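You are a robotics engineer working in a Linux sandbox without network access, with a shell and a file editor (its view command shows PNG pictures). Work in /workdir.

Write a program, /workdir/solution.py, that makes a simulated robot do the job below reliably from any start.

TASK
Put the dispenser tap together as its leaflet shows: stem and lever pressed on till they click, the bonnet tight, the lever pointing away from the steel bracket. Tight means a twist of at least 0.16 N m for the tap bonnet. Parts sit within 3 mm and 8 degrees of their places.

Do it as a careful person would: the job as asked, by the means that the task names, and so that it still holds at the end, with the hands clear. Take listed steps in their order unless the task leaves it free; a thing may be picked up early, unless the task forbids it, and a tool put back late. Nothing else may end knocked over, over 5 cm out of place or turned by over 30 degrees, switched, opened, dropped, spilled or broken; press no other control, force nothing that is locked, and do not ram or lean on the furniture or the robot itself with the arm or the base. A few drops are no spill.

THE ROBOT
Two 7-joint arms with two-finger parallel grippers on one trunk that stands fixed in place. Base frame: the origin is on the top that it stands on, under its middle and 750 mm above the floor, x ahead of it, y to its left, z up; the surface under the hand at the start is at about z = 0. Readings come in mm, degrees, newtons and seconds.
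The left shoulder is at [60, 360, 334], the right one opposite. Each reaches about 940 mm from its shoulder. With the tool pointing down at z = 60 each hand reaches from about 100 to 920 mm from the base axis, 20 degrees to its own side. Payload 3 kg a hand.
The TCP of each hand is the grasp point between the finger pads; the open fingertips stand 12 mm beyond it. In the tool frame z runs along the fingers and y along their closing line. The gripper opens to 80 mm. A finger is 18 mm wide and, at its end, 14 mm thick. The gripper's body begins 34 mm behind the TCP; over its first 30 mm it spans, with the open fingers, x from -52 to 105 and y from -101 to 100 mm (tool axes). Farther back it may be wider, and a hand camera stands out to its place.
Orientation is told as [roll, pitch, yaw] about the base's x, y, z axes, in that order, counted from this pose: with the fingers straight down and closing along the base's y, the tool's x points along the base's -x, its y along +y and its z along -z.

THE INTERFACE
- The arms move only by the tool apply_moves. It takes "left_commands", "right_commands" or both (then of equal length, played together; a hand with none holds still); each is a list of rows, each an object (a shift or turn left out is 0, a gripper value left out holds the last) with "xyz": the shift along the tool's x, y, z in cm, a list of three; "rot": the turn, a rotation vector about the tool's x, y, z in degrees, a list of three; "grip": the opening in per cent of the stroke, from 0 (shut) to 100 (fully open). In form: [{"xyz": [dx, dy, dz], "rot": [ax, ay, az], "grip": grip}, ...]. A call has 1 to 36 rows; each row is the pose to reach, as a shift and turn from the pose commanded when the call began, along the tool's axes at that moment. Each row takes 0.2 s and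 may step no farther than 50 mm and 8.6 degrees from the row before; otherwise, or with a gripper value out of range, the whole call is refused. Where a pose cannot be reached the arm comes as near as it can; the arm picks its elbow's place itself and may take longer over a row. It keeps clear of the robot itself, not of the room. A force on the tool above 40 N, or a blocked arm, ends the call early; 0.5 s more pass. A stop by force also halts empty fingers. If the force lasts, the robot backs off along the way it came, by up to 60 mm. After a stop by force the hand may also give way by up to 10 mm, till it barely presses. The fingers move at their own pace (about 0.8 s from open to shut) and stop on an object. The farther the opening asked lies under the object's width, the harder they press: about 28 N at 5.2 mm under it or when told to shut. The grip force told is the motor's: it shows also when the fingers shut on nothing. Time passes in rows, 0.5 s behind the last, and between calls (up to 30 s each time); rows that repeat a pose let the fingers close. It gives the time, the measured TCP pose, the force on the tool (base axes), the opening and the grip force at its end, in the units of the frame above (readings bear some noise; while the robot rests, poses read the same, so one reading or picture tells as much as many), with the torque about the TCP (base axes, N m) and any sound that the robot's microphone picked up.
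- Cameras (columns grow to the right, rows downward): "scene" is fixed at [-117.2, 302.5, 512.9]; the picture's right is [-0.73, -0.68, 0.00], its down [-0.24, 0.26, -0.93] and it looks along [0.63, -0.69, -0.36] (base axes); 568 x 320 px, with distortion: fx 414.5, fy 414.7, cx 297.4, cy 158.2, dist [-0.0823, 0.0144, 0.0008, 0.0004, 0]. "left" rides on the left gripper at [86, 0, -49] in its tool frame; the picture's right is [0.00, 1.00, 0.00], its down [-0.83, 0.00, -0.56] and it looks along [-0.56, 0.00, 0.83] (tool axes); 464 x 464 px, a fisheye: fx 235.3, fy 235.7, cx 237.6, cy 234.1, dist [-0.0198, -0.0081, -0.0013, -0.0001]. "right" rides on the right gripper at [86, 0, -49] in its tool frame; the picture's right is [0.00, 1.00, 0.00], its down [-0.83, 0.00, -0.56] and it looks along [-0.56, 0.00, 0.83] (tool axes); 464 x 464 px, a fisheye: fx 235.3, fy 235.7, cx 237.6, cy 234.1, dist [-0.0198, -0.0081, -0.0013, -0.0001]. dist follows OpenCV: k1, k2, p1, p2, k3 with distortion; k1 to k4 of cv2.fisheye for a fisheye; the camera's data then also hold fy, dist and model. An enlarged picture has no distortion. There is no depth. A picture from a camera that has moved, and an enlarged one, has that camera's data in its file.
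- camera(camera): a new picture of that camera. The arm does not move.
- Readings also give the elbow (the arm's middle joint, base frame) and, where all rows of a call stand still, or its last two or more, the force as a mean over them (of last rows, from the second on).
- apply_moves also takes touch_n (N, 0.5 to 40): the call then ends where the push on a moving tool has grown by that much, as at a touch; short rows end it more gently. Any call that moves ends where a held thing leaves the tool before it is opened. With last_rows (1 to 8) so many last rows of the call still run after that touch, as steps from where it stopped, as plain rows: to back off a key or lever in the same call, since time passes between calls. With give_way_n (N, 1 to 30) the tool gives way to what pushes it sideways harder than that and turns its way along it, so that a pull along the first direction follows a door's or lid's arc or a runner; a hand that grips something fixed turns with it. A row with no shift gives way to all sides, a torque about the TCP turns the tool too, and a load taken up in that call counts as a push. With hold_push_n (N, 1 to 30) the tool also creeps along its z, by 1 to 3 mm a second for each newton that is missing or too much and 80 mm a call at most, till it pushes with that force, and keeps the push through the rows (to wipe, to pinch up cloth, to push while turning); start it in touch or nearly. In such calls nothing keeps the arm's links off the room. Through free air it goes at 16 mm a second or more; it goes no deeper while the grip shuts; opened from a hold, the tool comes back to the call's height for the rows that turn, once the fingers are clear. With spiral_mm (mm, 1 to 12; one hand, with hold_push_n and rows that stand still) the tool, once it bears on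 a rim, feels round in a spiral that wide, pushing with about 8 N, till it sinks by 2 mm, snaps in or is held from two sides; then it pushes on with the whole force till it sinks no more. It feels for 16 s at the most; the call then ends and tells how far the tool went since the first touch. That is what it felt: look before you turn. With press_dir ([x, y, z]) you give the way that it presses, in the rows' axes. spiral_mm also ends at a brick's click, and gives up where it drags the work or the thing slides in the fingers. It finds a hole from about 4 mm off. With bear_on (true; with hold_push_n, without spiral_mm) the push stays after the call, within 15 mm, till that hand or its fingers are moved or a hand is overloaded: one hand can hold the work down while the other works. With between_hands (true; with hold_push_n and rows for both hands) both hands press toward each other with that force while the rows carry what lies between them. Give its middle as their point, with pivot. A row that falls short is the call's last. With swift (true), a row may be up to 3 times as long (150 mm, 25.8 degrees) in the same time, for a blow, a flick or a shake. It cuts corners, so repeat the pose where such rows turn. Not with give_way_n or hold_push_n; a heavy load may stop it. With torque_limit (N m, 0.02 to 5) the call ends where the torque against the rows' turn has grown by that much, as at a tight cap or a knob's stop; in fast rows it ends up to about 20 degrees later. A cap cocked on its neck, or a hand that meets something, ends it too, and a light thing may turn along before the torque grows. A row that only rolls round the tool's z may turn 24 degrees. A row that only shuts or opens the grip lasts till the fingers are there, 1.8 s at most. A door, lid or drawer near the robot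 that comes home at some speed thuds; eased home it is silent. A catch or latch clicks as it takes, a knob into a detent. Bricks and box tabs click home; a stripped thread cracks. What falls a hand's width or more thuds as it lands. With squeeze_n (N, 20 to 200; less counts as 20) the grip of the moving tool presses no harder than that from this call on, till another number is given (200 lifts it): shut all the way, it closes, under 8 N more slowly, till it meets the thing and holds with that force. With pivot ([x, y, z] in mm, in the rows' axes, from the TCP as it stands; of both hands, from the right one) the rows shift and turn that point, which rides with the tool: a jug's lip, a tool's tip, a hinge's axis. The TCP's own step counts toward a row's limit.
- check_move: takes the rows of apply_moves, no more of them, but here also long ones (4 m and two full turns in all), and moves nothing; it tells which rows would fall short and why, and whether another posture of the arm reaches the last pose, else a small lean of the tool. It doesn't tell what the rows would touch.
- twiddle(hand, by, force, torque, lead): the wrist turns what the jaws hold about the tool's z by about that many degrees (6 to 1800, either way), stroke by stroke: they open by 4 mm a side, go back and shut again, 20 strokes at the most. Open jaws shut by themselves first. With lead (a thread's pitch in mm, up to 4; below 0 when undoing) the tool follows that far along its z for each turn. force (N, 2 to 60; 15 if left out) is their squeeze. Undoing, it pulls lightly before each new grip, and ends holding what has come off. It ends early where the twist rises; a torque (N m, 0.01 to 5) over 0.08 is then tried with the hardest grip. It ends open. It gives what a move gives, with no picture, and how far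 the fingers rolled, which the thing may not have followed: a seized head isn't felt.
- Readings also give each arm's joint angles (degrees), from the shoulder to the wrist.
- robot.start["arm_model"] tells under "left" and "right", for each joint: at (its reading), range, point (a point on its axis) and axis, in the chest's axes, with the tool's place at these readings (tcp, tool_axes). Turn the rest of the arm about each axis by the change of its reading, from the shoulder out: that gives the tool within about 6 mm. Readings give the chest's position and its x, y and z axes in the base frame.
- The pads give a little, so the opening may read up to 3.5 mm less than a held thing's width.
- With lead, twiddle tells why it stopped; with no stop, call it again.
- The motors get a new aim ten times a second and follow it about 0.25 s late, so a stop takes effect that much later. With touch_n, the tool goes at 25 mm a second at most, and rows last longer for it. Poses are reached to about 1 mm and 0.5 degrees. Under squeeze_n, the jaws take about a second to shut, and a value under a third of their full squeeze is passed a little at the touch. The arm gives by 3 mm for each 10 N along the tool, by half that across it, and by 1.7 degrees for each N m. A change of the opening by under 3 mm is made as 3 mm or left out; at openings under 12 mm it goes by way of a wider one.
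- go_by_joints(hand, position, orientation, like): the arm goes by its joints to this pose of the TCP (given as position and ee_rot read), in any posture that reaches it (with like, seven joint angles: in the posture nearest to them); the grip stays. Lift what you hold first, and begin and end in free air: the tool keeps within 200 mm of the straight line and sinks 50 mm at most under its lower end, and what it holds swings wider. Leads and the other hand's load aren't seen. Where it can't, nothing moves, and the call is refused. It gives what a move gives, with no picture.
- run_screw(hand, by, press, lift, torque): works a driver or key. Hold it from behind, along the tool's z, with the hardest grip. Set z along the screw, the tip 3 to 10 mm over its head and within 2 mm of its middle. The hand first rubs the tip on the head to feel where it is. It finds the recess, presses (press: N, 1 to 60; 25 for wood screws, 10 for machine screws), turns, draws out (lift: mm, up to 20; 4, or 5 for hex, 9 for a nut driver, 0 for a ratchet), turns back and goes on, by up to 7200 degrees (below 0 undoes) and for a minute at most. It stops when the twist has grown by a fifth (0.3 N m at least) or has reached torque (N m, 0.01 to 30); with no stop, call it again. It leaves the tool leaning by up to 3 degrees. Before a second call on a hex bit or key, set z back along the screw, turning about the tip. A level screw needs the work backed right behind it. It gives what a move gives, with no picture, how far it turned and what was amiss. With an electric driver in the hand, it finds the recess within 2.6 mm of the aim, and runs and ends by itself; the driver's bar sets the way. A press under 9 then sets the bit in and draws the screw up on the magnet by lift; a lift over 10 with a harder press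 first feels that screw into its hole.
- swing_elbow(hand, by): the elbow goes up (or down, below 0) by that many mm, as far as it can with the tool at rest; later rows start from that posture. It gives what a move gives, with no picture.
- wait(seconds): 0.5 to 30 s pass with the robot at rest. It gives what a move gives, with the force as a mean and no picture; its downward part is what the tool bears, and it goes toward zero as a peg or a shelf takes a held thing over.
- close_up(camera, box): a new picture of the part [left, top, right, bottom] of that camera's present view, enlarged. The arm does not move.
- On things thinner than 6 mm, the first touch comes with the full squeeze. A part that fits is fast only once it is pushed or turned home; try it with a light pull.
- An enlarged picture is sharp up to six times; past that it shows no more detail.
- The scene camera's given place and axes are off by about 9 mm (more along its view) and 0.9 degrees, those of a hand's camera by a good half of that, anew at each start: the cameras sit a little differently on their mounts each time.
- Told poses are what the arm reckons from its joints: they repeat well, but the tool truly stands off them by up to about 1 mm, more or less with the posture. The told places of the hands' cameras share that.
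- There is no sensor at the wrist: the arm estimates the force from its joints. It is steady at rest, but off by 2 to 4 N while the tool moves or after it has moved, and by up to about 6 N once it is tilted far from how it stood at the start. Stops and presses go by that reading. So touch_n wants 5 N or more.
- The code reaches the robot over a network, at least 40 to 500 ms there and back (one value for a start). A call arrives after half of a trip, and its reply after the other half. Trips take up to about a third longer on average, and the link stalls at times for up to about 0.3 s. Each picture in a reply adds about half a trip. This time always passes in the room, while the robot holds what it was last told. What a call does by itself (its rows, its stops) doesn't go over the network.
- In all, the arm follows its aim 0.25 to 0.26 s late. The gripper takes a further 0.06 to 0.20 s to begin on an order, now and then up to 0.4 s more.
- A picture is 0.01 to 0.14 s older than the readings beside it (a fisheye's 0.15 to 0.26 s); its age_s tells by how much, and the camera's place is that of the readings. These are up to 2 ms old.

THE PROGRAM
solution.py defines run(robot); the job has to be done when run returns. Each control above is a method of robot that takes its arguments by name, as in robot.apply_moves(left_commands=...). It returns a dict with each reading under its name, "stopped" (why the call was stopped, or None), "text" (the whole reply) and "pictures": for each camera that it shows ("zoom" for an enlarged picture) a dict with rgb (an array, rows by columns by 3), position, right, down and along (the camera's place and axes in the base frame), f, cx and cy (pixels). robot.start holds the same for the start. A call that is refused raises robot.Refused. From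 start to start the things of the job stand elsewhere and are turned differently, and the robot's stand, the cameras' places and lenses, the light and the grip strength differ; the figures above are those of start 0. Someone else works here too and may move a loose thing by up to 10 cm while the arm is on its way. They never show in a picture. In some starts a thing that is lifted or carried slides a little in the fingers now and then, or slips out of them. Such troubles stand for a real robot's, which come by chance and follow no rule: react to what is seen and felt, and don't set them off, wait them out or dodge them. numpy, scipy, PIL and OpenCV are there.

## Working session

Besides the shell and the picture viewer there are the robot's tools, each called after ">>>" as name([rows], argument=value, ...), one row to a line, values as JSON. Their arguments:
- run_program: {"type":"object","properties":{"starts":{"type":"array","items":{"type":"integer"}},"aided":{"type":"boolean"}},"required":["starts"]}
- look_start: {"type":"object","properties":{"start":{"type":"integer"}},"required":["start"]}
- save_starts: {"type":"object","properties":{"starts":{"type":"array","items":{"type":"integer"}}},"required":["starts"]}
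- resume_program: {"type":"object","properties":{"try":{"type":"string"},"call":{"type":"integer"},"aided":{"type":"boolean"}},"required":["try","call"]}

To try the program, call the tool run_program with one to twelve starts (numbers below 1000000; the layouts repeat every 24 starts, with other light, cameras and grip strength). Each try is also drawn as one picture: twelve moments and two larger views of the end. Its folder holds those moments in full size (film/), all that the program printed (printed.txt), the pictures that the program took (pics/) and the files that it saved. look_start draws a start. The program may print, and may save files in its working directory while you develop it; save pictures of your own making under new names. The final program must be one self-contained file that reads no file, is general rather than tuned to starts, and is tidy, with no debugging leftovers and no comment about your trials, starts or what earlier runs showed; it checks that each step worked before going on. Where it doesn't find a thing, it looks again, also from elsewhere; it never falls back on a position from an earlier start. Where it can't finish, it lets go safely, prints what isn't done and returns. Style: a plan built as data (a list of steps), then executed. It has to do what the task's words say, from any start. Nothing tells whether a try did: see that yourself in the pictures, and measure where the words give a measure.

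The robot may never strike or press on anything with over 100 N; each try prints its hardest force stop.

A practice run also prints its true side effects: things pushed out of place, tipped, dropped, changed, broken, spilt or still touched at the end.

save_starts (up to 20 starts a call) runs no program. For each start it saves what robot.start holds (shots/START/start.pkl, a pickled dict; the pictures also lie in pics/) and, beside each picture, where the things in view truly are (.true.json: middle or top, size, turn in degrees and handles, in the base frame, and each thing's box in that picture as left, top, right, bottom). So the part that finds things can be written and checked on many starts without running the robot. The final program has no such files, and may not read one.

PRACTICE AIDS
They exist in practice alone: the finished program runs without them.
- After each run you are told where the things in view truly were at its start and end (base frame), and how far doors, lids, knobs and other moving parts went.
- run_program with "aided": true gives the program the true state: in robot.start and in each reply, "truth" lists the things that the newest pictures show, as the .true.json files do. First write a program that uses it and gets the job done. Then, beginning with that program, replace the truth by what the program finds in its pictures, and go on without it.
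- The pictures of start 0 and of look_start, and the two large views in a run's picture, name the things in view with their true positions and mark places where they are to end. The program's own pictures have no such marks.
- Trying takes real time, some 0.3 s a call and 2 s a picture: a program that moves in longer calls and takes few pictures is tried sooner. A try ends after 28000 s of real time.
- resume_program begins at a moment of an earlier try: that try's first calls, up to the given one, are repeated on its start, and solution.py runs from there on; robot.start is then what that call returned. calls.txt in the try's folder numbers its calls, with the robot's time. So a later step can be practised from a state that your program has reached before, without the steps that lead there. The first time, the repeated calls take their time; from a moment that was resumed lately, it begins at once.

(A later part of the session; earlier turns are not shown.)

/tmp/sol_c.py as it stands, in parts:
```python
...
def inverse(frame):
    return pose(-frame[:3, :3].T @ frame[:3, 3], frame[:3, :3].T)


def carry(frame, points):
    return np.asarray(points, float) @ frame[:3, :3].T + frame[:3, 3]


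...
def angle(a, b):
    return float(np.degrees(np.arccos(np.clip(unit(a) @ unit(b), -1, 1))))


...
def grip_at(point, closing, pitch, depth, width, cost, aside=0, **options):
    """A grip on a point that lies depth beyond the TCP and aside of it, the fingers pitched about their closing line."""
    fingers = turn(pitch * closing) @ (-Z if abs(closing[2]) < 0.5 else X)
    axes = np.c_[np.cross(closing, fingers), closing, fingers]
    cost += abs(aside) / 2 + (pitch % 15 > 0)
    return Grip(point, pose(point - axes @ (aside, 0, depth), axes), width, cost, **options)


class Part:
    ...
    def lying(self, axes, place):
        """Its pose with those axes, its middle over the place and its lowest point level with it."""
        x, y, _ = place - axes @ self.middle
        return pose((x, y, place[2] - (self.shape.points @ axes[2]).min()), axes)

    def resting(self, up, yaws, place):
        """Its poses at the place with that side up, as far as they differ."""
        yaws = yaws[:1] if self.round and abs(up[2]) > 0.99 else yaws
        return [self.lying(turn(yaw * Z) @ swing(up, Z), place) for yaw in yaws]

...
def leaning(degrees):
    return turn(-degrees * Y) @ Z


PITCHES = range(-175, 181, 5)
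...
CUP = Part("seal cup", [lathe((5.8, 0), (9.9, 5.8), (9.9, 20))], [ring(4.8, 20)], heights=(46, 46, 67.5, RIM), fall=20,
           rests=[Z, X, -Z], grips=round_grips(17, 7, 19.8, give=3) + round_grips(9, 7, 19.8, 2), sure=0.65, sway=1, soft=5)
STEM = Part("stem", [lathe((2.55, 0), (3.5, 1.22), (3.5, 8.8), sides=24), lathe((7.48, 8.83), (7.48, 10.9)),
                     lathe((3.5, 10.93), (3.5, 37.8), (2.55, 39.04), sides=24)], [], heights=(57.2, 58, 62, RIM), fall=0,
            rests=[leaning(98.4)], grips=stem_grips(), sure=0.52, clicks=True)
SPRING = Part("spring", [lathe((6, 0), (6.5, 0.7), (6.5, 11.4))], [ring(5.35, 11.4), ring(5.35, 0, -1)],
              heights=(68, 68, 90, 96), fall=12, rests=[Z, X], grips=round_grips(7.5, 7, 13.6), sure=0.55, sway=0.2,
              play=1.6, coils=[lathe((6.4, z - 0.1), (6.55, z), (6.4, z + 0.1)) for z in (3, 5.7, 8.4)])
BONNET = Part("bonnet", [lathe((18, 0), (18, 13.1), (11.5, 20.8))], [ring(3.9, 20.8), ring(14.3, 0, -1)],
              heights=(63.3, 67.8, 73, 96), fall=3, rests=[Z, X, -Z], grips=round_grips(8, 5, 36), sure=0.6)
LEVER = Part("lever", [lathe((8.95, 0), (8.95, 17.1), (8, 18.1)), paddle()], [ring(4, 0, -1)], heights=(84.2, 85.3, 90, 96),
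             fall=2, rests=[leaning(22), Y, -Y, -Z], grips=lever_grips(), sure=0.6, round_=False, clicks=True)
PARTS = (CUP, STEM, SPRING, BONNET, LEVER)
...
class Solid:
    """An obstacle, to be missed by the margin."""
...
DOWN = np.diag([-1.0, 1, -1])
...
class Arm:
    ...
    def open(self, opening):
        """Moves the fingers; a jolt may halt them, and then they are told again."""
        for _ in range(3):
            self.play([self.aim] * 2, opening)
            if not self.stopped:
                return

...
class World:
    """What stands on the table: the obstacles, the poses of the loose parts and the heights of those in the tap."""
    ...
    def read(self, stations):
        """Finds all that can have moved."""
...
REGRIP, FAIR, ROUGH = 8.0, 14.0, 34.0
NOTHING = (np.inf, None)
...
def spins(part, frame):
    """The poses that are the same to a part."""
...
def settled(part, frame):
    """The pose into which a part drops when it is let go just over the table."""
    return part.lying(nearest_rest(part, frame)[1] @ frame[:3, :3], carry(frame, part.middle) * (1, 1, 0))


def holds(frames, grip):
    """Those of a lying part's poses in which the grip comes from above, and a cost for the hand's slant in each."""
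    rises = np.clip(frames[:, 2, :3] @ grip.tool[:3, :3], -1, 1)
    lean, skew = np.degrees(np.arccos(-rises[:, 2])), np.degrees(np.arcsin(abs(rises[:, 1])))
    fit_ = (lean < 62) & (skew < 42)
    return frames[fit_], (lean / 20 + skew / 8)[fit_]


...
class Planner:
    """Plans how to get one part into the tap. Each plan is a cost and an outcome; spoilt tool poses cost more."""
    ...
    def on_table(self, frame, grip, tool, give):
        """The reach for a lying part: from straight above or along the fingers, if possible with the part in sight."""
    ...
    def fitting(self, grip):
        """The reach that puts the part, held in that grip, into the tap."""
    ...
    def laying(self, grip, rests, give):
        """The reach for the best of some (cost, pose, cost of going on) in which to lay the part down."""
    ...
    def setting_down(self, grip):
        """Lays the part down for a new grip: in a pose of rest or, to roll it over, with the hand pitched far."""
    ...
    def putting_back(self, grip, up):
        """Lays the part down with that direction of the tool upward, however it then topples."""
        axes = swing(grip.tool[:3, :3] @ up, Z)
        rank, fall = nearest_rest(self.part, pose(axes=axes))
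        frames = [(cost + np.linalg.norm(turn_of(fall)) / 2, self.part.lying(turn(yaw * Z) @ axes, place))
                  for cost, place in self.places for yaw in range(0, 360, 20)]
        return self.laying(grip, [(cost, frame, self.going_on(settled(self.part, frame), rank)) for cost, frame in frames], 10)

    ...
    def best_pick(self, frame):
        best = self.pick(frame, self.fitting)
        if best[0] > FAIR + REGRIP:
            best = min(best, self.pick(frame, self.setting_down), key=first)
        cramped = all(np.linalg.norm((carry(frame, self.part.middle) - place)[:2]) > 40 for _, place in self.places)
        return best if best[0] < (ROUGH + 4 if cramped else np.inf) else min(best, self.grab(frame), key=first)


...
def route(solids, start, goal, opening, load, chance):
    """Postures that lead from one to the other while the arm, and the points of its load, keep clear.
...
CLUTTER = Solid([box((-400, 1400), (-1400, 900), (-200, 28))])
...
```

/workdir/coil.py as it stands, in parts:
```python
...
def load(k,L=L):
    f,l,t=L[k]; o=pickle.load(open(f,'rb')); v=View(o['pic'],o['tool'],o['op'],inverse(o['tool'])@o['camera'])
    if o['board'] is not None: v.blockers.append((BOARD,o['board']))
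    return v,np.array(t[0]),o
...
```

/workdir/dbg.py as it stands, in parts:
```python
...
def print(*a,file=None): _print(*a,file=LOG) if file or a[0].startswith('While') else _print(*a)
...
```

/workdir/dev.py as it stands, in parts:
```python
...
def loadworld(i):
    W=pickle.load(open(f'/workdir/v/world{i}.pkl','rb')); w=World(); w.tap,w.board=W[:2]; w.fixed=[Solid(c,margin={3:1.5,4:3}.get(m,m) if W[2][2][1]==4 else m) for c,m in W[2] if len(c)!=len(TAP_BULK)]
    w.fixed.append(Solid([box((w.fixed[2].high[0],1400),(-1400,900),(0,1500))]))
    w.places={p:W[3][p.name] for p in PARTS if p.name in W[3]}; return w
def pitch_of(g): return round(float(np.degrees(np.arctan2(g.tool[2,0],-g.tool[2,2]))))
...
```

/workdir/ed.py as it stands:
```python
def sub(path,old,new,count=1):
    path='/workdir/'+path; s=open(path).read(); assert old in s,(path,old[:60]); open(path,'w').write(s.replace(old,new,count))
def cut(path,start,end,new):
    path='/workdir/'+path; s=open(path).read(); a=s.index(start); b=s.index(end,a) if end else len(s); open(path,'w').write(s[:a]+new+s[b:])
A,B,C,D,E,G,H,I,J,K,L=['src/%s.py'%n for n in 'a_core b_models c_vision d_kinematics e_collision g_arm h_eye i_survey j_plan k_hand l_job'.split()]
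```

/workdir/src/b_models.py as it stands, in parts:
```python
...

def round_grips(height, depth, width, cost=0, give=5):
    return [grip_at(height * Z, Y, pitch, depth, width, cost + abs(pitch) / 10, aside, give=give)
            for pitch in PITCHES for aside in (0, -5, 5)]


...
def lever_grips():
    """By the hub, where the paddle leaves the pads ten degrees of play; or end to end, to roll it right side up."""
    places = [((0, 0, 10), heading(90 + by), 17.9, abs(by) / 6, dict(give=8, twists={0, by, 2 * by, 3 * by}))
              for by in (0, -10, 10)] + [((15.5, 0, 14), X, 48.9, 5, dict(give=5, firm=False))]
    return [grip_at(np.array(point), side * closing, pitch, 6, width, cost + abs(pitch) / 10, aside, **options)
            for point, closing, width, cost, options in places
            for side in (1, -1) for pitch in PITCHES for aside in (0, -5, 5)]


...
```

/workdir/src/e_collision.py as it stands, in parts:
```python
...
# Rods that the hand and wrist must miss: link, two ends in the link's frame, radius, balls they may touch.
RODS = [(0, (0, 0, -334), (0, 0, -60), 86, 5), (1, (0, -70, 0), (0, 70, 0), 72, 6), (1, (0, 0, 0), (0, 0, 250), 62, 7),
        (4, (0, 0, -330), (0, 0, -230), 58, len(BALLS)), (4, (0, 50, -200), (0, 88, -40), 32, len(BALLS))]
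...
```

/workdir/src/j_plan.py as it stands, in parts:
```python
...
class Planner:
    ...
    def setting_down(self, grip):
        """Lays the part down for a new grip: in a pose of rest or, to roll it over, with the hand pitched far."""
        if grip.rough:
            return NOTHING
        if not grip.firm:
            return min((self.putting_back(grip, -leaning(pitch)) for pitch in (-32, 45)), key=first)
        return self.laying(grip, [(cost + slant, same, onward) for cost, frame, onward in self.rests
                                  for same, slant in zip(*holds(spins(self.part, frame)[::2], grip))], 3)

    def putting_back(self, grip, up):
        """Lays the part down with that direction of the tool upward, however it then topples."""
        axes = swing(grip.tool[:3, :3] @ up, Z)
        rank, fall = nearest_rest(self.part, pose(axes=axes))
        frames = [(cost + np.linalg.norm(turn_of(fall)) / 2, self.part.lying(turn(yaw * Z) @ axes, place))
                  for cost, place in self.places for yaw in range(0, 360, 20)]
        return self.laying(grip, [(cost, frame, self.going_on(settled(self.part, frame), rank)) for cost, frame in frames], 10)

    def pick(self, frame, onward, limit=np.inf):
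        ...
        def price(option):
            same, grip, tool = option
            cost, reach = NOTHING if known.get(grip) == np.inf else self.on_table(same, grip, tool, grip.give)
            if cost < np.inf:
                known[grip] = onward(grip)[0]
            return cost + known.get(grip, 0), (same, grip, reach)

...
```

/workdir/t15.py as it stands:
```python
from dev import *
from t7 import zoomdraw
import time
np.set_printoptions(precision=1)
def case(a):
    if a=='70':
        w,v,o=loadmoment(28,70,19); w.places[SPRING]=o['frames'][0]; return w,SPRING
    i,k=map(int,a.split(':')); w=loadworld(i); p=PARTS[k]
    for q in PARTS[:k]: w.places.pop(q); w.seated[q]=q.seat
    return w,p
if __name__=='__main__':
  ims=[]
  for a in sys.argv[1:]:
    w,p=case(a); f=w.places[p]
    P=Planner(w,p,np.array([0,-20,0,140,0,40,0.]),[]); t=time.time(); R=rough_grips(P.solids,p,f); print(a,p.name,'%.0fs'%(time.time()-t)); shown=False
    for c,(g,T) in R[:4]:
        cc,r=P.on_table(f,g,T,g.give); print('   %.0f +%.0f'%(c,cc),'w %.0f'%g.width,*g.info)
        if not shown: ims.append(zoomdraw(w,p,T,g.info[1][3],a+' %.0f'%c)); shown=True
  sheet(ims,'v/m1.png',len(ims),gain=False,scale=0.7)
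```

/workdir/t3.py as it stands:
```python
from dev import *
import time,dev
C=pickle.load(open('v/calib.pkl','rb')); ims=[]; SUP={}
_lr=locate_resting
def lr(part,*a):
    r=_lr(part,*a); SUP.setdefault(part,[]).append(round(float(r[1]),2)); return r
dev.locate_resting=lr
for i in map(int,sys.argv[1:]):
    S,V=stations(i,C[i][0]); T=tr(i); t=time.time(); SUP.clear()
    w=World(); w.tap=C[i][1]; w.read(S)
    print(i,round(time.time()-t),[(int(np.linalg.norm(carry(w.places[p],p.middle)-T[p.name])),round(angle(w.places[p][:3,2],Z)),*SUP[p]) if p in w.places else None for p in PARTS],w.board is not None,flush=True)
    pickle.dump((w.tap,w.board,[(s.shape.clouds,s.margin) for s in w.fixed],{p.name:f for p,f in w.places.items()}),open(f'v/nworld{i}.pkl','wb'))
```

```bash
cd /workdir && (timeout 550 python3 t3.py 0 1 2 3 4 5 6 7 8 9 10 11 > /tmp/a.txt 2>&1 & timeout 550 python3 t3.py 12 13 14 15 16 17 18 19 20 21 22 23 > /tmp/b.txt 2>&1; wait); cat /tmp/a.txt /tmp/b.txt | cut -c1-200
```

```text
0 4 [(0, 0, 0.86), (0, 98, 0.62), (0, 0, 0.66), (0, 0, 0.19, 0.93), (0, 22, 0.76)] True
1 4 [(0, 0, 0.78), (0, 98, 0.62), (0, 0, 0.67), (0, 0, 0.82), (2, 22, 0.61)] True
2 4 [(1, 0, 0.71), (1, 98, 0.69), (1, 0, 0.61), (1, 0, 0.27, 0.79), (0, 22, 0.72)] True
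3 4 [(0, 0, 0.87), (0, 98, 0.63), (0, 0, 0.66), (0, 0, 0.88), (1, 4, 0.7)] True
4 4 [(0, 0, 0.9), (0, 98, 0.7), (1, 0, 0.74), (0, 0, 0.87), (0, 22, 0.72)] True
5 4 [(0, 0, 0.85), (1, 98, 0.68), (2, 0, 0.66), (1, 0, 0.86), (1, 22, 0.78)] True
6 4 [(0, 0, 0.85), (0, 98, 0.62), (1, 0, 0.7), (0, 0, 0.87), (0, 22, 0.77)] True
7 4 [(1, 0, 0.82), (1, 98, 0.3, 0.56), (2, 0, 0.62), (1, 0, 0.83), (1, 22, 0.67)] True
8 4 [(0, 0, 0.83), (0, 98, 0.68), (1, 0, 0.64), (0, 0, 0.91), (0, 22, 0.79)] True
9 37 [(0, 0, 0.89), (0, 98, 0.66), (0, 0, 0.72), (0, 0, 0.92), (1, 46, 0.33, 0.33, 0.28, 0.33, 0.33)] True
10 8 [(2, 0, 0.88), (5, 92, 0.48, 0.31, 0.48), (2, 0, 0.6), (1, 0, 0.84), (2, 22, 0.71)] True
11 4 [(1, 0, 0.74), (2, 98, 0.61), (0, 0, 0.24, 0.64), (1, 0, 0.65), (2, 22, 0.73)] True
12 12 [(2, 0, 0.82), (2, 98, 0.6), (2, 0, 0.62), (2, 34, 0.43, 0.24, 0.18, 0.43, 0.38, 0.4), (1, 3, 0.7)] True
13 3 [(0, 0, 0.88), (1, 98, 0.6), (2, 0, 0.66), (2, 0, 0.73), (1, 22, 0.7)] True
14 5 [(1, 0, 0.89), (0, 98, 0.35, 0.59), (1, 0, 0.73), (0, 0, 0.27, 0.86), (1, 22, 0.77)] True
15 4 [(1, 0, 0.91), (1, 98, 0.65), (1, 0, 0.59), (1, 0, 0.26, 0.93), (0, 22, 0.76)] True
16 4 [(0, 0, 0.85), (0, 98, 0.67), (2, 0, 0.65), (1, 0, 0.24, 0.82), (1, 22, 0.77)] True
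17 5 [(0, 0, 0.78), (0, 98, 0.42, 0.67), (1, 0, 0.62), (1, 0, 0.82), (0, 4, 0.69)] True
18 5 [(1, 0, 0.82), (1, 98, 0.41, 0.64), (2, 0, 0.65), (1, 0, 0.92), (1, 3, 0.75)] True
19 4 [(0, 0, 0.84), (1, 98, 0.64), (1, 0, 0.7), (0, 0, 0.22, 0.91), (0, 22, 0.78)] True
20 3 [(1, 0, 0.72), (0, 98, 0.54), (1, 0, 0.65), (0, 0, 0.83), (0, 22, 0.7)] True
21 4 [(1, 0, 0.84), (1, 98, 0.67), (1, 0, 0.64), (1, 0, 0.29, 0.9), (0, 22, 0.82)] True
22 3 [(0, 0, 0.83), (1, 98, 0.64), (1, 0, 0.59), (1, 0, 0.88), (1, 22, 0.68)] True
23 4 [(0, 0, 0.85), (0, 98, 0.32, 0.68), (1, 0, 0.61), (0, 0, 0.84), (0, 22, 0.76)] True
```

```bash
cd /workdir && python3 - <<'EOF'
from ed import *
sub(E,"(0, 70, 0), 72, 6)","(0, 70, 0), 75, 6)")
EOF
grep -n "def loadworld" -A8 dev.py; (timeout 570 python3 t5.py 0 1 2 3 4 5 6 7 8 9 10 11 > /tmp/a.txt 2>&1 & timeout 570 python3 t5.py 12 13 14 15 16 17 18 19 20 21 22 23 > /tmp/b.txt 2>&1; wait); cat /tmp/a.txt /tmp/b.txt | cut -c1-260
```

```text
43:def loadworld(i):
44-    W=pickle.load(open(f'/workdir/v/world{i}.pkl','rb')); w=World(); w.tap,w.board=W[:2]; w.fixed=[Solid(c,margin={3:1.5,4:3}.get(m,m) if W[2][2][1]==4 else m) for c,m in W[2] if len(c)!=len(TAP_BULK)]
45-    w.fixed.append(Solid([box((w.fixed[2].high[0],1400),(-1400,900),(0,1500))]))
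46-    w.places={p:W[3][p.name] for p in PARTS if p.name in W[3]}; return w
47-def pitch_of(g): return round(float(np.degrees(np.arctan2(g.tool[2,0],-g.tool[2,2]))))
48-def topdraw(w,tools=(),s=0.8,title=''):
49-    im=np.full((int(480*s),int(480*s),3),235,np.uint8); ty=w.tap[1,3]
50-    px=lambda P: np.c_[(ty+120-P[:,1])*s,(580-P[:,0])*s].astype(np.int32)
51-    def poly(c,col,fill=True):
0 sea 8 p10 l9 w19/29 6s | ste 25 p-105 l6 w7/20 > 6 p90 l8 w7/17 3s | spr 7 p5 l4 w13/23 1s | bon 5 p0 l0 w36/46 0s | lev 11 p15 l6 w17/27 2s
1 sea 8 p5 l5 w19/29 5s | ste 32 p-90 l8 w7/44 > 7 p85 l13 w7/17 15s | spr 6 p15 l14 w13/23 2s | bon 6 p0 l0 w36/46 0s | lev 7 p30 l7 w17/27 0s
2 sea 11 p-15 l14 w19/29 2s | ste 29 p115 l16 w7/20 > 4 p90 l8 w7/17 12s | spr 7 p10 l9 w13/23 9s | bon 12 p-15 l14 w36/46 7s | lev 12 p45 l23 w17/29 0s
3 sea 9 p30 l30 w19/29 6s | ste 9 p95 l3 w7/20 1s | spr 5 p15 l14 w13/23 1s | bon 5 p5 l4 w36/46 0s | lev 20 p-5 l1 w17/38 0s
4 sea 6 p15 l14 w19/29 1s | ste 35 p120 l21 w7/40 > 7 p90 l8 w7/17 18s | spr 6 p15 l15 w13/23 3s | bon 10 p-15 l15 w36/46 2s | lev 22 p30 l9 w17/29 8s
5 sea 8 p15 l15 w19/29 6s | ste 5 p90 l8 w7/20 0s | spr 4 p15 l14 w13/23 2s | bon 9 p30 l29 w36/46 3s | lev 12 p5 l17 w17/42 0s
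6 sea 6 p5 l5 w19/29 2s | ste 6 p90 l8 w7/17 0s | spr 6 p5 l4 w13/23 1s | bon 6 p5 l5 w36/46 2s | lev 7 p30 l8 w17/27 0s
7 sea 6 p15 l15 w19/29 2s | ste 45R p-120 l11 w31/43 > 14 p90 l8 w7/25 28s | spr 6 p0 l0 w13/23 0s | bon 6 p15 l15 w36/46 0s | lev 9 p15 l6 w17/27 0s
8 sea 9 p30 l29 w19/29 5s | ste 9 p75 l23 w7/25 1s | spr 6 p-5 l4 w13/23 0s | bon 6 p5 l4 w36/46 1s | lev 6 p30 l8 w17/27 0s
9 sea 6 p0 l0 w19/29 1s | ste 21 p-90 l8 w7/25 > 4 p90 l8 w7/17 2s | spr 6 p15 l14 w13/23 2s | bon 7 p15 l14 w36/46 3s | lev 8 p5 l50 w17/27 0s
10 sea 10 p-15 l14 w19/29 1s | ste 10 p85 l13 w7/17 4s | spr 6 p15 l15 w13/23 2s | bon 6 p15 l15 w36/46 2s | lev 15 p15 l36 w17/32 0s
11 sea 9 p15 l15 w19/29 12s | ste 19 p-90 l8 w7/17 > 7 p85 l13 w7/17 3s | spr 10 p30 l29 w13/23 0s | bon 10 p15 l15 w36/46 11s | lev 6 p15 l7 w17/27 0s
12 sea 6 p30 l30 w19/29 3s | ste 26 p-105 l6 w7/24 > 11 p80 l18 w7/25 5s | spr 6 p15 l14 w13/23 1s | bon 7 p15 l19 w36/46 0s | lev 23 p25 l22 w17/38 3s
13 sea 8 p15 l14 w19/29 8s | ste 37R p-117 l18 w14/26 > 15 p85 l13 w7/17 45s | spr 15 p-25 l24 w13/23 0s | bon 43R p-26 l26 w35/74 > 6 p-5 l4 w36/46 23s | lev 15 p25 l5 w17/35 4s
14 sea 10 p45 l45 w19/29 1s | ste 11 p90 l8 w7/39 2s | spr 7 p5 l5 w13/23 4s | bon 7 p-15 l15 w36/46 5s | lev 41R p18 l7 w17/28 > 5 p20 l1 w17/27 12s
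15 sea 5 p15 l15 w19/29 2s | ste 4 p90 l8 w7/17 0s | spr 6 p5 l4 w13/23 0s | bon 9 p-15 l14 w36/46 0s | lev 13 p25 l46 w17/27 3s
16 sea 7 p15 l15 w19/29 4s | ste 5 p90 l8 w7/17 0s | spr 6 p5 l4 w13/23 1s | bon 7 p-15 l14 w36/46 3s | lev 4 p15 l6 w17/27 0s
17 sea 6 p15 l15 w19/29 1s | ste 6 p85 l13 w7/17 0s | spr 6 p5 l5 w13/23 1s | bon 5 p5 l5 w36/46 1s | lev 12 p15 l12 w17/45 0s
18 sea 5 p15 l15 w19/29 2s | ste 38R p133 l3 w39/49 > 13 p85 l13 w7/20 40s | spr 6 p15 l15 w13/23 1s | bon 6 p5 l4 w36/46 0s | lev 7 p-15 l12 w17/27 1s
19 sea 10 p10 l9 w19/29 8s | ste 33 p105 l6 w7/17 > 8 p90 l8 w7/17 26s | spr 7 p10 l9 w13/23 9s | bon 6 p15 l14 w36/46 1s | lev 22 p-5 l26 w17/42 4s
20 sea 5 p15 l14 w19/29 1s | ste 40R p90 l9 w14/26 > 9 p90 l8 w7/38 14s | spr 4 p15 l14 w13/23 0s | bon 7 p15 l15 w36/46 5s | lev 20 p-5 l26 w17/50 0s
21 sea 8 p15 l15 w19/29 7s | ste 27 p-95 l3 w7/38 > 10 p75 l23 w7/17 8s | spr 9 p5 l5 w13/23 1s | bon 5 p5 l4 w36/46 1s | lev 13 p30 l9 w17/42 0s
22 sea 13 p15 l15 w19/29 3s | ste 35R p164 l0 w39/49 > 10 p85 l13 w7/39 14s | spr 12 p-25 l24 w13/23 0s | bon 9 p-20 l19 w36/46 0s | lev 15 p25 l5 w17/41 4s
23 sea 40R p-18 l18 w19/55 > 7 p-5 l4 w19/29 22s | ste 9 p90 l8 w7/17 2s | spr 5 p15 l14 w13/23 1s | bon 10 p15 l15 w36/46 1s | lev 13 p30 l9 w17/35 5s
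```

```bash
cd /workdir && python3 - <<'EOF'
s=open('dev.py').read()
a=s.index('def loadworld'); b=s.index('def pitch_of')
s=s[:a]+'''def loadworld(i):
    W=pickle.load(open(f'/workdir/v/nworld{i}.pkl','rb')); w=World(); w.tap,w.board=W[:2]; w.fixed=[Solid(c,margin=m) for c,m in W[2]]
    w.places={p:W[3][p.name] for p in PARTS if p.name in W[3]}; return w
def chain(w,p,near):
    t=time.time(); s=''
    for k in range(4):
        P=Planner(w,p,near,[]); c,r=P.best_pick(w.places[p])
        if r is None: s+='NONE '; break
        same,g,re=r; near=re.joints; s+='%.0f%s p%d l%d w%d/%d '%(c,'R'*g.rough,pitch_of(g),angle(re.goal[:3,2],-Z),g.width,re.opening)
        a=P.fitting(g); b=P.setting_down(g) if a[0]>FAIR+REGRIP else NOTHING
        if min(a[0],b[0])==np.inf: b=P.putting_back(g,re.goal[2,:3])
        if min(a[0],b[0])==np.inf: s+='STUCK '; break
        nxt=a[1] if a[0]<=b[0] else b[1]
        try: route(P.solids+[CLUTTER],re.joints,nxt.joints,g.width,carry(inverse(g.tool),p.skin),np.random.default_rng(0))
        except Failed: s+='ROUTE '
        near=nxt.joints
        if a[0]<=b[0]: break
        w.places[p]=settled(p,b[1].goal@inverse(g.tool)); s+='> '
    return '%s %s%ds'%(p.name[:3],s,time.time()-t),near
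import time
'''+s[b:]
open('dev.py','w').write(s)
EOF
cat > t27.py <<'EOF'
from dev import *
near=np.array([0,-20,0,140,0,40,0.])
k=int(sys.argv[1])
cases=[(BONNET,160,-300),(CUP,160,-300),(BONNET,175,-360),(LEVER,170,-420),(STEM,165,-310),(SPRING,150,-280),(BONNET,130,-240),(CUP,130,-470),(CUP,489,-14),(BONNET,200,0),(STEM,150,-150),(LEVER,520,60)]
for p,x,y in cases[k::2]:
    w=loadworld(14)
    for q in PARTS[:PARTS.index(p)]: w.places.pop(q); w.seated[q]=q.seat
    for q in list(w.places):
        if q is not p and np.linalg.norm(w.places[q][:2,3]-(x,y))<50: del w.places[q]
    f=w.places[p]; w.places[p]=p.lying(f[:3,:3] if (x,y)!=(489,-14) else DOWN,np.array([x,y,0.]))
    print((x,y),round(np.hypot(x-60,y+360)),chain(w,p,near)[0],flush=True)
EOF
(timeout 570 python3 t27.py 0 > /tmp/a.txt 2>&1 & timeout 570 python3 t27.py 1 > /tmp/b.txt 2>&1; wait); cat /tmp/a.txt /tmp/b.txt
```

```text
(160, -300) 117 bon 47R p55 l55 w35/61 STUCK 35s
(175, -360) 115 bon 45R p56 l55 w35/80 STUCK 27s
(165, -310) 116 ste 49R p-49 l49 w6/59 ROUTE > 10 p90 l8 w7/20 69s
(130, -240) 139 bon 12 p45 l45 w36/46 2s
(489, -14) 551 sea 38R p172 l7 w19/29 > 84 p180 l0 w19/29 > 84 p180 l0 w19/29 > 84 p180 l0 w19/29 > 145s
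(150, -150) 228 ste 6 p90 l8 w7/17 0s
(160, -300) 117 sea 43R p55 l54 w19/30 STUCK 34s
(170, -420) 125 lev 61R p50 l49 w51/79 ROUTE > 5 p15 l6 w17/27 75s
(150, -280) 120 spr 18 p55 l55 w13/23 1s
(130, -470) 130 sea NONE 25s
(200, 0) 386 bon 10 p35 l34 w36/46 ROUTE 30s
(520, 60) 623 lev 52R p-30 l11 w17/71 > 13 p30 l9 w17/53 37s
```

```bash
cd /workdir && cat t17.py | head -30; cat t18.py | head -30
```

```text
from dev import *
import time
def sim(w,p,near):
    s=''
    for k in range(4):
        P=Planner(w,p,near,[]); c,r=P.best_pick(w.places[p])
        if r is None: return s+'NONE'
        same,g,re=r; near=re.joints; s+='[up %s] %.0f%s l%d w%d/%d lift %.0f '%(w.places[p][2,:3].round(1),c,'R'*g.rough,angle(re.goal[:3,2],-Z),g.width,re.opening,(re.goal-same@g.tool)[2,3])
        g=g.like(inverse(same)@re.goal)
        a=P.fitting(g); b=P.setting_down(g) if a[0]>FAIR+REGRIP else NOTHING
        if min(a[0],b[0])==np.inf: b=P.putting_back(g,re.goal[2,:3]); s+='back '
        if min(a[0],b[0])==np.inf: return s+'STUCK'
        if a[0]<=b[0]: return s
        near=b[1].joints; w.places[p]=settled(p,b[1].goal@inverse(g.tool)); s+='> '
    return s+'LOOP'
if __name__=='__main__':
  for a in sys.argv[1:]:
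    k,u=map(int,a.split(':')); p=PARTS[k]
    for yaw,place in ((0,(430,-330,0)),):
        w=loadworld(14); w.places={p:p.resting(p.rests[u],[yaw],np.array(place,float))[0]}; w.fixed=[s for s in w.fixed if s.margin!=0.5]
        for q in PARTS[:k]: w.seated[q]=q.seat
        w.places[p]=shifted(w.places[p],(0,-90,0)); t=time.time(); print(a,sim(w,p,np.array([0,-20,0,140,0,40,0.])),'%.0fs'%(time.time()-t),flush=True)
from t15 import *
for a in sys.argv[1:]:
    w,p=case(a); f=w.places[p]; near=np.array([30,12,-34,111,0,108,-5.])
    P=Planner(w,p,near,[]); c,(same,g,re)=P.best_pick(f); P=Planner(w,p,re.joints,[]); b=P.fitting(g)
    if b[1] is None: b=P.setting_down(g)
    if b[1] is None: b=P.putting_back(g,re.goal[2,:3])
    o=[]
    for q0,q1,op,load in ((near,re.joints,re.opening,np.zeros((0,3))),(re.joints,b[1].joints,g.width,carry(inverse(g.tool),p.skin))):
        for seed in range(4):
            t=time.time()
            try: r=route(w.solids(p)+[CLUTTER],q0,q1,op,load,np.random.default_rng(seed)); o.append('%d/%.0fs'%(len(r),time.time()-t))
            except Failed: o.append('FAIL')
    print(a,'%.0f'%c,*o,flush=True)
```

```bash
cd /workdir && cat > t28.py <<'EOF'
from dev import *
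import dev
near=np.array([0,-20,0,140,0,40,0.])
if sys.argv[1]=='a':
    w=loadworld(14); p=CUP; w.places[p]=p.lying(DOWN,np.array([430,-110,0.]))
    P=Planner(w,p,near,[]); print([(round(c,1),pl) for c,pl in P.places])
    print('rests',[(round(c,1),f[2,:3].round(1).tolist()) for c,f,o in P.rests[:15]])
    for pitch in (120,130,135,140,150,-120,-130,-135,-140,-150):
        for g in [g for g in p.grips if pitch_of(g)==pitch][::3]:
            t=time.time(); r=P.setting_down(g); print(pitch,g.point,round(g.cost),'%.0f'%r[0],None if r[1] is None else round(angle(r[1].goal[:3,2],-Z)),'%.0fs'%(time.time()-t),flush=True)
else:
    w=loadworld(14); p=BONNET
    for q in PARTS[:3]: w.places.pop(q); w.seated[q]=q.seat
    w.places[p]=p.lying(np.eye(3),np.array([160,-300,0.]))
    P=Planner(w,p,near,[]); c,(same,g,re)=P.best_pick(w.places[p]); print(c,re.goal,re.joints,g.point,g.tool,re.goal@inverse(g.tool),same)
    _ot=Planner.on_table
    def ot(s,frame,grip,tool,give):
        r=_ot(s,frame,grip,tool,give); print('  ',tool[:3,3],r[0],end=''); return r
    Planner.on_table=ot
    print(P.putting_back(g,re.goal[2,:3]))
EOF
(timeout 570 python3 t28.py a > /tmp/a.txt 2>&1 & timeout 570 python3 t28.py b > /tmp/b.txt 2>&1; wait); cat /tmp/a.txt /tmp/b.txt | cut -c1-700
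```

```text
[(np.float64(0.0), array([ 430. , -108.6,    0. ])), (np.float64(1.1), array([250. , -93.6,   0. ])), (np.float64(1.3), array([370. , -93.6,   0. ])), (np.float64(1.4), array([310. , -93.6,   0. ])), (np.float64(2.6), array([ 220. , -153.6,    0. ])), (np.float64(3.1), array([520. , -48.6,   0. ]))]
rests [(np.float64(0.0), [0.0, 0.0, 1.0]), (np.float64(3.0), [1.0, 0.0, 0.0]), (np.float64(3.0), [1.0, 0.0, 0.0]), (np.float64(3.0), [1.0, 0.0, 0.0]), (np.float64(3.0), [1.0, 0.0, 0.0]), (np.float64(3.0), [1.0, 0.0, 0.0]), (np.float64(3.0), [1.0, 0.0, 0.0]), (np.float64(3.0), [1.0, 0.0, 0.0]), (np.float64(3.0), [1.0, 0.0, 0.0]), (np.float64(3.0), [1.0, 0.0, 0.0]), (np.float64(3.0), [1.0, 0.0, 0.0]), (np.float64(3.0), [1.0, 0.0, 0.0]), (np.float64(3.0), [1.0, 0.0, 0.0]), (np.float64(6.0), [0.0, 0.0, -1.0]), (np.float64(1.1), [0.0, 0.0, 1.0])]
120 [ 0.  0. 17.] 12 29 30 21s
120 [0. 0. 9.] 14 33 30 1s
130 [ 0.  0. 17.] 14 32 40 0s
130 [0. 0. 9.] 16 32 40 0s
135 [ 0.  0. 17.] 14 35 45 1s
135 [0. 0. 9.] 16 35 45 0s
140 [ 0.  0. 17.] 15 inf None 0s
140 [0. 0. 9.] 17 63 50 0s
150 [ 0.  0. 17.] 15 inf None 0s
150 [0. 0. 9.] 17 69 30 1s
-120 [ 0.  0. 17.] 12 34 30 1s
-120 [0. 0. 9.] 14 33 30 0s
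-130 [ 0.  0. 17.] 14 inf None 0s
-130 [0. 0. 9.] 16 73 50 0s
-135 [ 0.  0. 17.] 14 inf None 0s
-135 [0. 0. 9.] 16 69 45 0s
-140 [ 0.  0. 17.] 15 inf None 0s
-140 [0. 0. 9.] 17 68 40 0s
-150 [ 0.  0. 17.] 15 inf None 0s
-150 [0. 0. 9.] 17 67 30 1s
46.65859534100913 [[  -0.39   -0.74   -0.55  174.59]
 [  -0.45    0.68   -0.58 -302.99]
 [   0.8     0.02   -0.59   20.61]
 [   0.      0.      0.      1.  ]] [-30.45  32.24  55.69 158.03 -37.98  69.61  22.17] [ 1.47  1.41 16.68] [[-0.39 -0.74 -0.55 14.59]
 [-0.45  0.68 -0.58 -2.99]
 [ 0.8   0.02 -0.59 20.56]
 [ 0.    0.    0.    1.  ]] [[   1.      0.     -0.    160.  ]
 [   0.      1.     -0.   -300.  ]
 [  -0.     -0.      1.      0.05]
 [   0.      0.      0.      1.  ]] [[   1.      0.      0.    160.  ]
 [   0.      1.      0.   -300.  ]
 [   0.      0.      1.      0.05]
 [   0.      0.      0.      1.  ]]
   [240.74 -81.93  20.61] inf   [237.31 -85.8   20.61] 9.48014878775728   [250.   -93.6   13.05] 4.005322815121113   [250.   -93.6   13.05] 4.006874407702153   [250.   -93.6   13.05] 4.006874407702209   [250.   -93.6   13.05] 4.018474545830289   [250.   -93.6   13.05] 5.799685881957992   [250.   -93.6   13.05] 3.987534205908208   [250.   -93.6   13.05] 3.987534205908208   [250.   -93.6   13.05] 4.02445399804498   [250.   -93.6   13.05] 3.9875342059082004   [250.   -93.6   13.05] 3.9875342059082057   [250.   -93.6   13.05] 4.589417912746136   [250.   -93.6   13.05] 4.005322815121115   [250.   -93.6   13.05] 6.145558157972888   [250.   -93.6   13.05] 6.887389405163721   [249.65 -93.87  13.03] 
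```

```bash
cd /workdir && tail -c 300 /tmp/b.txt; cat > t28.py <<'EOF'
from dev import *
near=np.array([0,-20,0,140,0,40,0.])
place=np.array([(430,-110,0.),(250,-94,0.)][int(sys.argv[1])])
w=loadworld(14); p=CUP; w.places[p]=p.lying(DOWN,place)
P=Planner(w,p,near,[])
_ot=Planner.on_table; R={}
def ot(s,frame,grip,tool,give):
    r=_ot(s,frame,grip,tool,give)
    if np.linalg.norm(frame[:2,3]-place[:2])<0.5 and frame[2,2]<-.9: R.setdefault((abs(pitch_of(grip)),grip.point[2]),[]).append(r[0])
    return r
Planner.on_table=ot
t=time.time(); c,(same,g,re)=P.best_pick(w.places[p]); print(c,pitch_of(g),g.point,g.rough,time.time()-t)
for k,v in sorted(R.items()): print(k,len(v),round(min(v),1))
EOF
(timeout 570 python3 t28.py 0 > /tmp/a.txt 2>&1 & timeout 570 python3 t28.py 1 > /tmp/b.txt 2>&1; wait); cat /tmp/a.txt /tmp/b.txt | cut -c1-700
```

```text
741500764044   [306.96 -97.57  13.05] 8.01931438246573   [308.71 -98.43  13.05] 1.0936105432779049   [310.   -98.6   13.05] 5.841405461721568   [311.29 -88.77  13.05] 0.9928651225956263   [310.   -88.6   13.05] 1.0232645813487267(np.float64(23.629800392277403), <dev.Reach object at 0x7f31aa276050>)
84.0 180 [0. 0. 9.] False 34.07392501831055
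(135, np.float64(9.0)) 2 inf
(140, np.float64(9.0)) 6 10.5
(140, np.float64(17.0)) 4 inf
(145, np.float64(9.0)) 11 2.4
(150, np.float64(9.0)) 22 0.9
(155, np.float64(9.0)) 40 0.7
(160, np.float64(9.0)) 55 0.0
(165, np.float64(9.0)) 69 0.2
(170, np.float64(9.0)) 61 0.0
(175, np.float64(9.0)) 73 0.0
(180, np.float64(9.0)) 39 0.0
86.10737311460242 -165 [0. 0. 9.] False 47.7704496383667
(125, np.float64(9.0)) 22 5.5
(130, np.float64(9.0)) 62 3.8
(135, np.float64(9.0)) 80 1.0
(135, np.float64(17.0)) 26 3.6
(140, np.float64(9.0)) 93 0.5
(140, np.float64(17.0)) 31 2.9
(145, np.float64(9.0)) 145 1.1
(150, np.float64(9.0)) 162 1.2
(155, np.float64(9.0)) 148 1.2
(160, np.float64(9.0)) 117 1.2
(165, np.float64(9.0)) 119 1.2
(170, np.float64(9.0)) 146 1.3
(175, np.float64(9.0)) 143 1.7
(180, np.float64(9.0)) 72 2.8
```

```bash
cd /workdir && sed -i 's/w.fixed=\[s for s in w.fixed if s.margin!=0.5\]/w.fixed=w.fixed[:-1]/; s/w.places\[p\]=shifted(w.places\[p\],(0,-90,0)); //' t17.py && (timeout 570 python3 t17.py 0:1 0:2 2:1 3:1 3:2 > /tmp/a.txt 2>&1 & timeout 570 python3 t17.py 4:1 4:2 4:3 > /tmp/b.txt 2>&1; wait); cat /tmp/a.txt /tmp/b.txt | cut -c1-400
```

```text
0:1 [up [1. 0. 0.]] 15 l4 w19/29 lift 0  1s
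0:2 [up [ 0.  0. -1.]] 58 l34 w19/29 lift 5 > [up [ 1. -0.  0.]] 15 l14 w19/29 lift 0  66s
2:1 [up [1. 0. 0.]] 13 l0 w13/23 lift 0  0s
3:1 [up [1. 0. 0.]] 13 l0 w36/46 lift 0  0s
3:2 [up [ 0.  0. -1.]] 48 l54 w36/46 lift 5 > [up [-1. -0.  0.]] 14 l19 w36/46 lift 0  78s
4:1 [up [0. 1. 0.]] 35R l0 w51/61 lift 0 back > [up [0. 1. 0.]] 44 l24 w48/58 lift 0 > [up [-0.4  0.   0.9]] 7 l6 w17/27 lift 0  160s
4:2 [up [ 0. -1.  0.]] 35R l0 w51/61 lift 0 back > [up [-0. -1.  0.]] 43 l29 w48/58 lift 0 > [up [-0.4 -0.   0.9]] 7 l6 w17/27 lift 0  162s
```

```bash
cd /workdir && python3 - <<'EOF'
from ed import *
cut(J,'''        if grip.rough:
            return NOTHING
        if not grip.firm:''','''    def putting_back''','''        if grip.rough:
            return NOTHING
        rests = [(cost + slant, same, onward) for cost, frame, onward in self.rests if grip.firm
                 for same, slant in zip(*holds(spins(self.part, frame)[::2], grip))]
        best = self.laying(grip, rests, 3)
        from_below = grip.tool[2, 2] > 0.5
        pitches = (-28, 45) if not grip.firm or from_below and best[0] > ROUGH + 10 else ()
        return min([best] + [self.putting_back(grip, -leaning(pitch)) for pitch in pitches], key=first)

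''')
EOF
(timeout 570 python3 t28.py 0 > /tmp/a.txt 2>&1; timeout 400 python3 t28.py 1 >> /tmp/a.txt 2>&1 ) & timeout 570 python3 t17.py 4:3 > /tmp/b.txt 2>&1; wait; grep -v "^(" /tmp/a.txt; cat /tmp/b.txt | cut -c1-400
```

```text
Still running in the background as job /tmp/bash_jobs.1000/005bd3db841f (pid 10764).
```

```bash
cd /workdir && cat /tmp/bash_jobs.1000/005bd3db841f/stdout; sed -i 's/pitches = (-28, 45)/pitches = (-32, 45)/' src/j_plan.py; cat > t29.py <<'EOF'
from dev import *
import cProfile,pstats
w=loadworld(14); p=PARTS[4]; w.fixed=w.fixed[:-1]; w.places={p:p.resting(p.rests[3],[0],np.array((430,-330,0.)))[0]}
for q in PARTS[:4]: w.seated[q]=q.seat
P=Planner(w,p,np.array([0,-20,0,140,0,40,0.]),[])
_sd=P.setting_down
def sd(g):
    t=time.time(); r=_sd(g); print(pitch_of(g),g.point,g.firm,'%.0f'%r[0],'%.1fs'%(time.time()-t),flush=True) if time.time()-t>0.01 else 0; return r
P.setting_down=sd
c,r=P.best_pick(w.places[p]); print(c)
EOF
timeout 200 python3 t29.py | awk '{printf "%s | ", $0}' | cut -c1-3000
```

```text
60.07161240402132 155 [0. 0. 9.] False 285.02773094177246
-165 [ 0.  0. 10.] True 78 3.2s | 165 [ 0.  0. 10.] True 78 2.8s | -165 [ 0.  0. 10.] True 79 2.6s | 180 [ 0.  0. 10.] True 78 2.5s | -160 [ 0.  0. 10.] True 79 2.4s | 160 [ 0.  0. 10.] True 76 2.4s | -160 [ 0.  0. 10.] True 79 2.4s | 150 [ 0.  0. 10.] True 71 2.2s | -150 [ 0.  0. 10.] True 76 2.2s | -170 [ 0.  0. 10.] True 78 2.5s | 170 [ 0.  0. 10.] True 79 2.5s | -170 [ 0.  0. 10.] True 78 2.5s | -175 [ 0.  0. 10.] True 78 2.5s | 175 [ 0.  0. 10.] True 78 2.5s | -165 [ 0.  0. 10.] True 78 2.6s | 165 [ 0.  0. 10.] True 78 2.7s | -165 [ 0.  0. 10.] True 79 2.6s | -165 [ 0.  0. 10.] True 78 2.7s | 165 [ 0.  0. 10.] True 78 2.5s | -165 [ 0.  0. 10.] True 79 2.4s | 150 [ 0.  0. 10.] True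 70 2.5s | 155 [ 0.  0. 10.] True 73 2.4s | 155 [ 0.  0. 10.] True 73 2.4s | -155 [ 0.  0. 10.] True 78 2.5s | 180 [ 0.  0. 10.] True 78 2.8s | -160 [ 0.  0. 10.] True 79 2.8s | 160 [ 0.  0. 10.] True 75 2.6s | -160 [ 0.  0. 10.] True 79 2.6s | -160 [ 0.  0. 10.] True 79 2.5s | 160 [ 0.  0. 10.] True 76 2.5s | -160 [ 0.  0. 10.] True 79 2.4s | -180 [ 0.  0. 10.] True 78 2.5s | -165 [ 0.  0. 10.] True 78 2.5s | -165 [ 0.  0. 10.] True 79 2.5s | 165 [ 0.  0. 10.] True 78 2.3s | 165 [ 0.  0. 10.] True 78 2.4s | -165 [ 0.  0. 10.] True 78 2.4s | -165 [ 0.  0. 10.] True 79 2.4s | -170 [ 0.  0. 10.] True 78 2.6s | 170 [ 0.  0. 10.] True 79 2.5s | -170 [ 0.  0. 10.] True 78 2.4s | -170 [ 0.  0. 10.] True 78 2.6s | 170 [ 0.  0. 10.] True 79 2.5s | -170 [ 0.  0. 10.] True 78 2.4s | 155 [ 0.  0. 10.] True 73 2.7s | -155 [ 0.  0. 10.] True 78 2.6s | -175 [ 0.  0. 10.] True 78 2.8s | 175 [ 0.  0. 10.] True 78 2.8s | -175 [ 0.  0. 10.] True 78 2.9s | 175 [ 0.  0. 10.] True 78 2.7s | 180 [ 0.  0. 10.] True 78 2.8s | 180 [ 0.  0. 10.] True 78 3.0s | -160 [ 0.  0. 10.] True 78 3.1s | -160 [ 0.  0. 10.] True 80 2.7s | 160 [ 0.  0. 10.] True 75 2.8s | -160 [ 0.  0. 10.] True 78 2.7s | -160 [ 0.  0. 10.] True 80 2.7s | 150 [ 0.  0. 10.] True 70 2.7s | 150 [ 0.  0. 10.] True 71 2.0s | 150 [ 0.  0. 10.] True 70 2.6s | -150 [ 0.  0. 10.] True 76 2.6s | -170 [ 0.  0. 10.] True 78 2.7s | -170 [ 0.  0. 10.] True 79 2.8s | 170 [ 0.  0. 10.] True 79 2.5s | 170 [ 0.  0. 10.] True 79 2.8s | -170 [ 0.  0. 10.] True 78 2.7s | -170 [ 0.  0. 10.] True 79 2.8s | -175 [ 0.  0. 10.] True 78 2.7s | -175 [ 0.  0. 10.] True 78 2.9s | 175 [ 0.  0. 10.] True 79 2.7s | 175 [ 0.  0. 10.] True 79 2.7s | -175 [ 0.  0. 10.] True 79 2.6s | -165 [ 0.  0. 10.] True 78 2.6s | -165 [ 0.  0. 10.] True 79 2.7s | 
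```

```bash
cd /workdir && python3 - <<'EOF'
from ed import *
sub(B,'''def round_grips(height, depth, width, cost=0, give=5):
    return [grip_at(height * Z, Y, pitch, depth, width, cost + abs(pitch) / 10, aside, give=give)''','''def pitch_cost(pitch):
    """Grips from above are best; from below, those that lean far, as they can turn the part over."""
    return abs(pitch) / 10 + max(abs(pitch) - 135, 0) / 3


def round_grips(height, depth, width, cost=0, give=5):
    return [grip_at(height * Z, Y, pitch, depth, width, cost + pitch_cost(pitch), aside, give=give)''')
sub(B,'''width, cost + abs(pitch) / 10, aside, **options)
            for point, closing, width, cost, options in places
            for side in (1, -1) for pitch in PITCHES for aside in (0, -5, 5)]''','''width, cost + pitch_cost(pitch), aside, **options)
            for point, closing, width, cost, options in places
            for side in (1, -1) for pitch in PITCHES for aside in (0, -5, 5) if abs(pitch) < 110 or closing is X]''')
sub(J,'''            cost, reach = NOTHING if known.get(grip) == np.inf else self.on_table(same, grip, tool, grip.give)
''','''            enough = grip not in known and sum(ROUGH < cost < np.inf for cost in known.values()) >= 30
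            cost, reach = NOTHING if enough or known.get(grip) == np.inf else self.on_table(same, grip, tool, grip.give)
''')
EOF
(timeout 280 python3 t28.py 0 > /tmp/a.txt 2>&1; timeout 280 python3 t28.py 1 >> /tmp/a.txt 2>&1 ) & timeout 560 python3 t17.py 4:3 > /tmp/b.txt 2>&1; wait; grep -v "^(" /tmp/a.txt; cat /tmp/b.txt | cut -c1-400
```

```text
65.65316706431376 150 [0. 0. 9.] False 219.7453625202179
4:3 [up [ 0.  0. -1.]] 36R l1 w17/28 lift 0 back > [up [ 0.  0. -1.]] 82 l45 w48/58 lift 2 > [up [-0.  1. -0.]] 49 l25 w48/58 lift 0 > [up [-0.4 -0.   0.9]] 7 l6 w17/27 lift 0  118s
```

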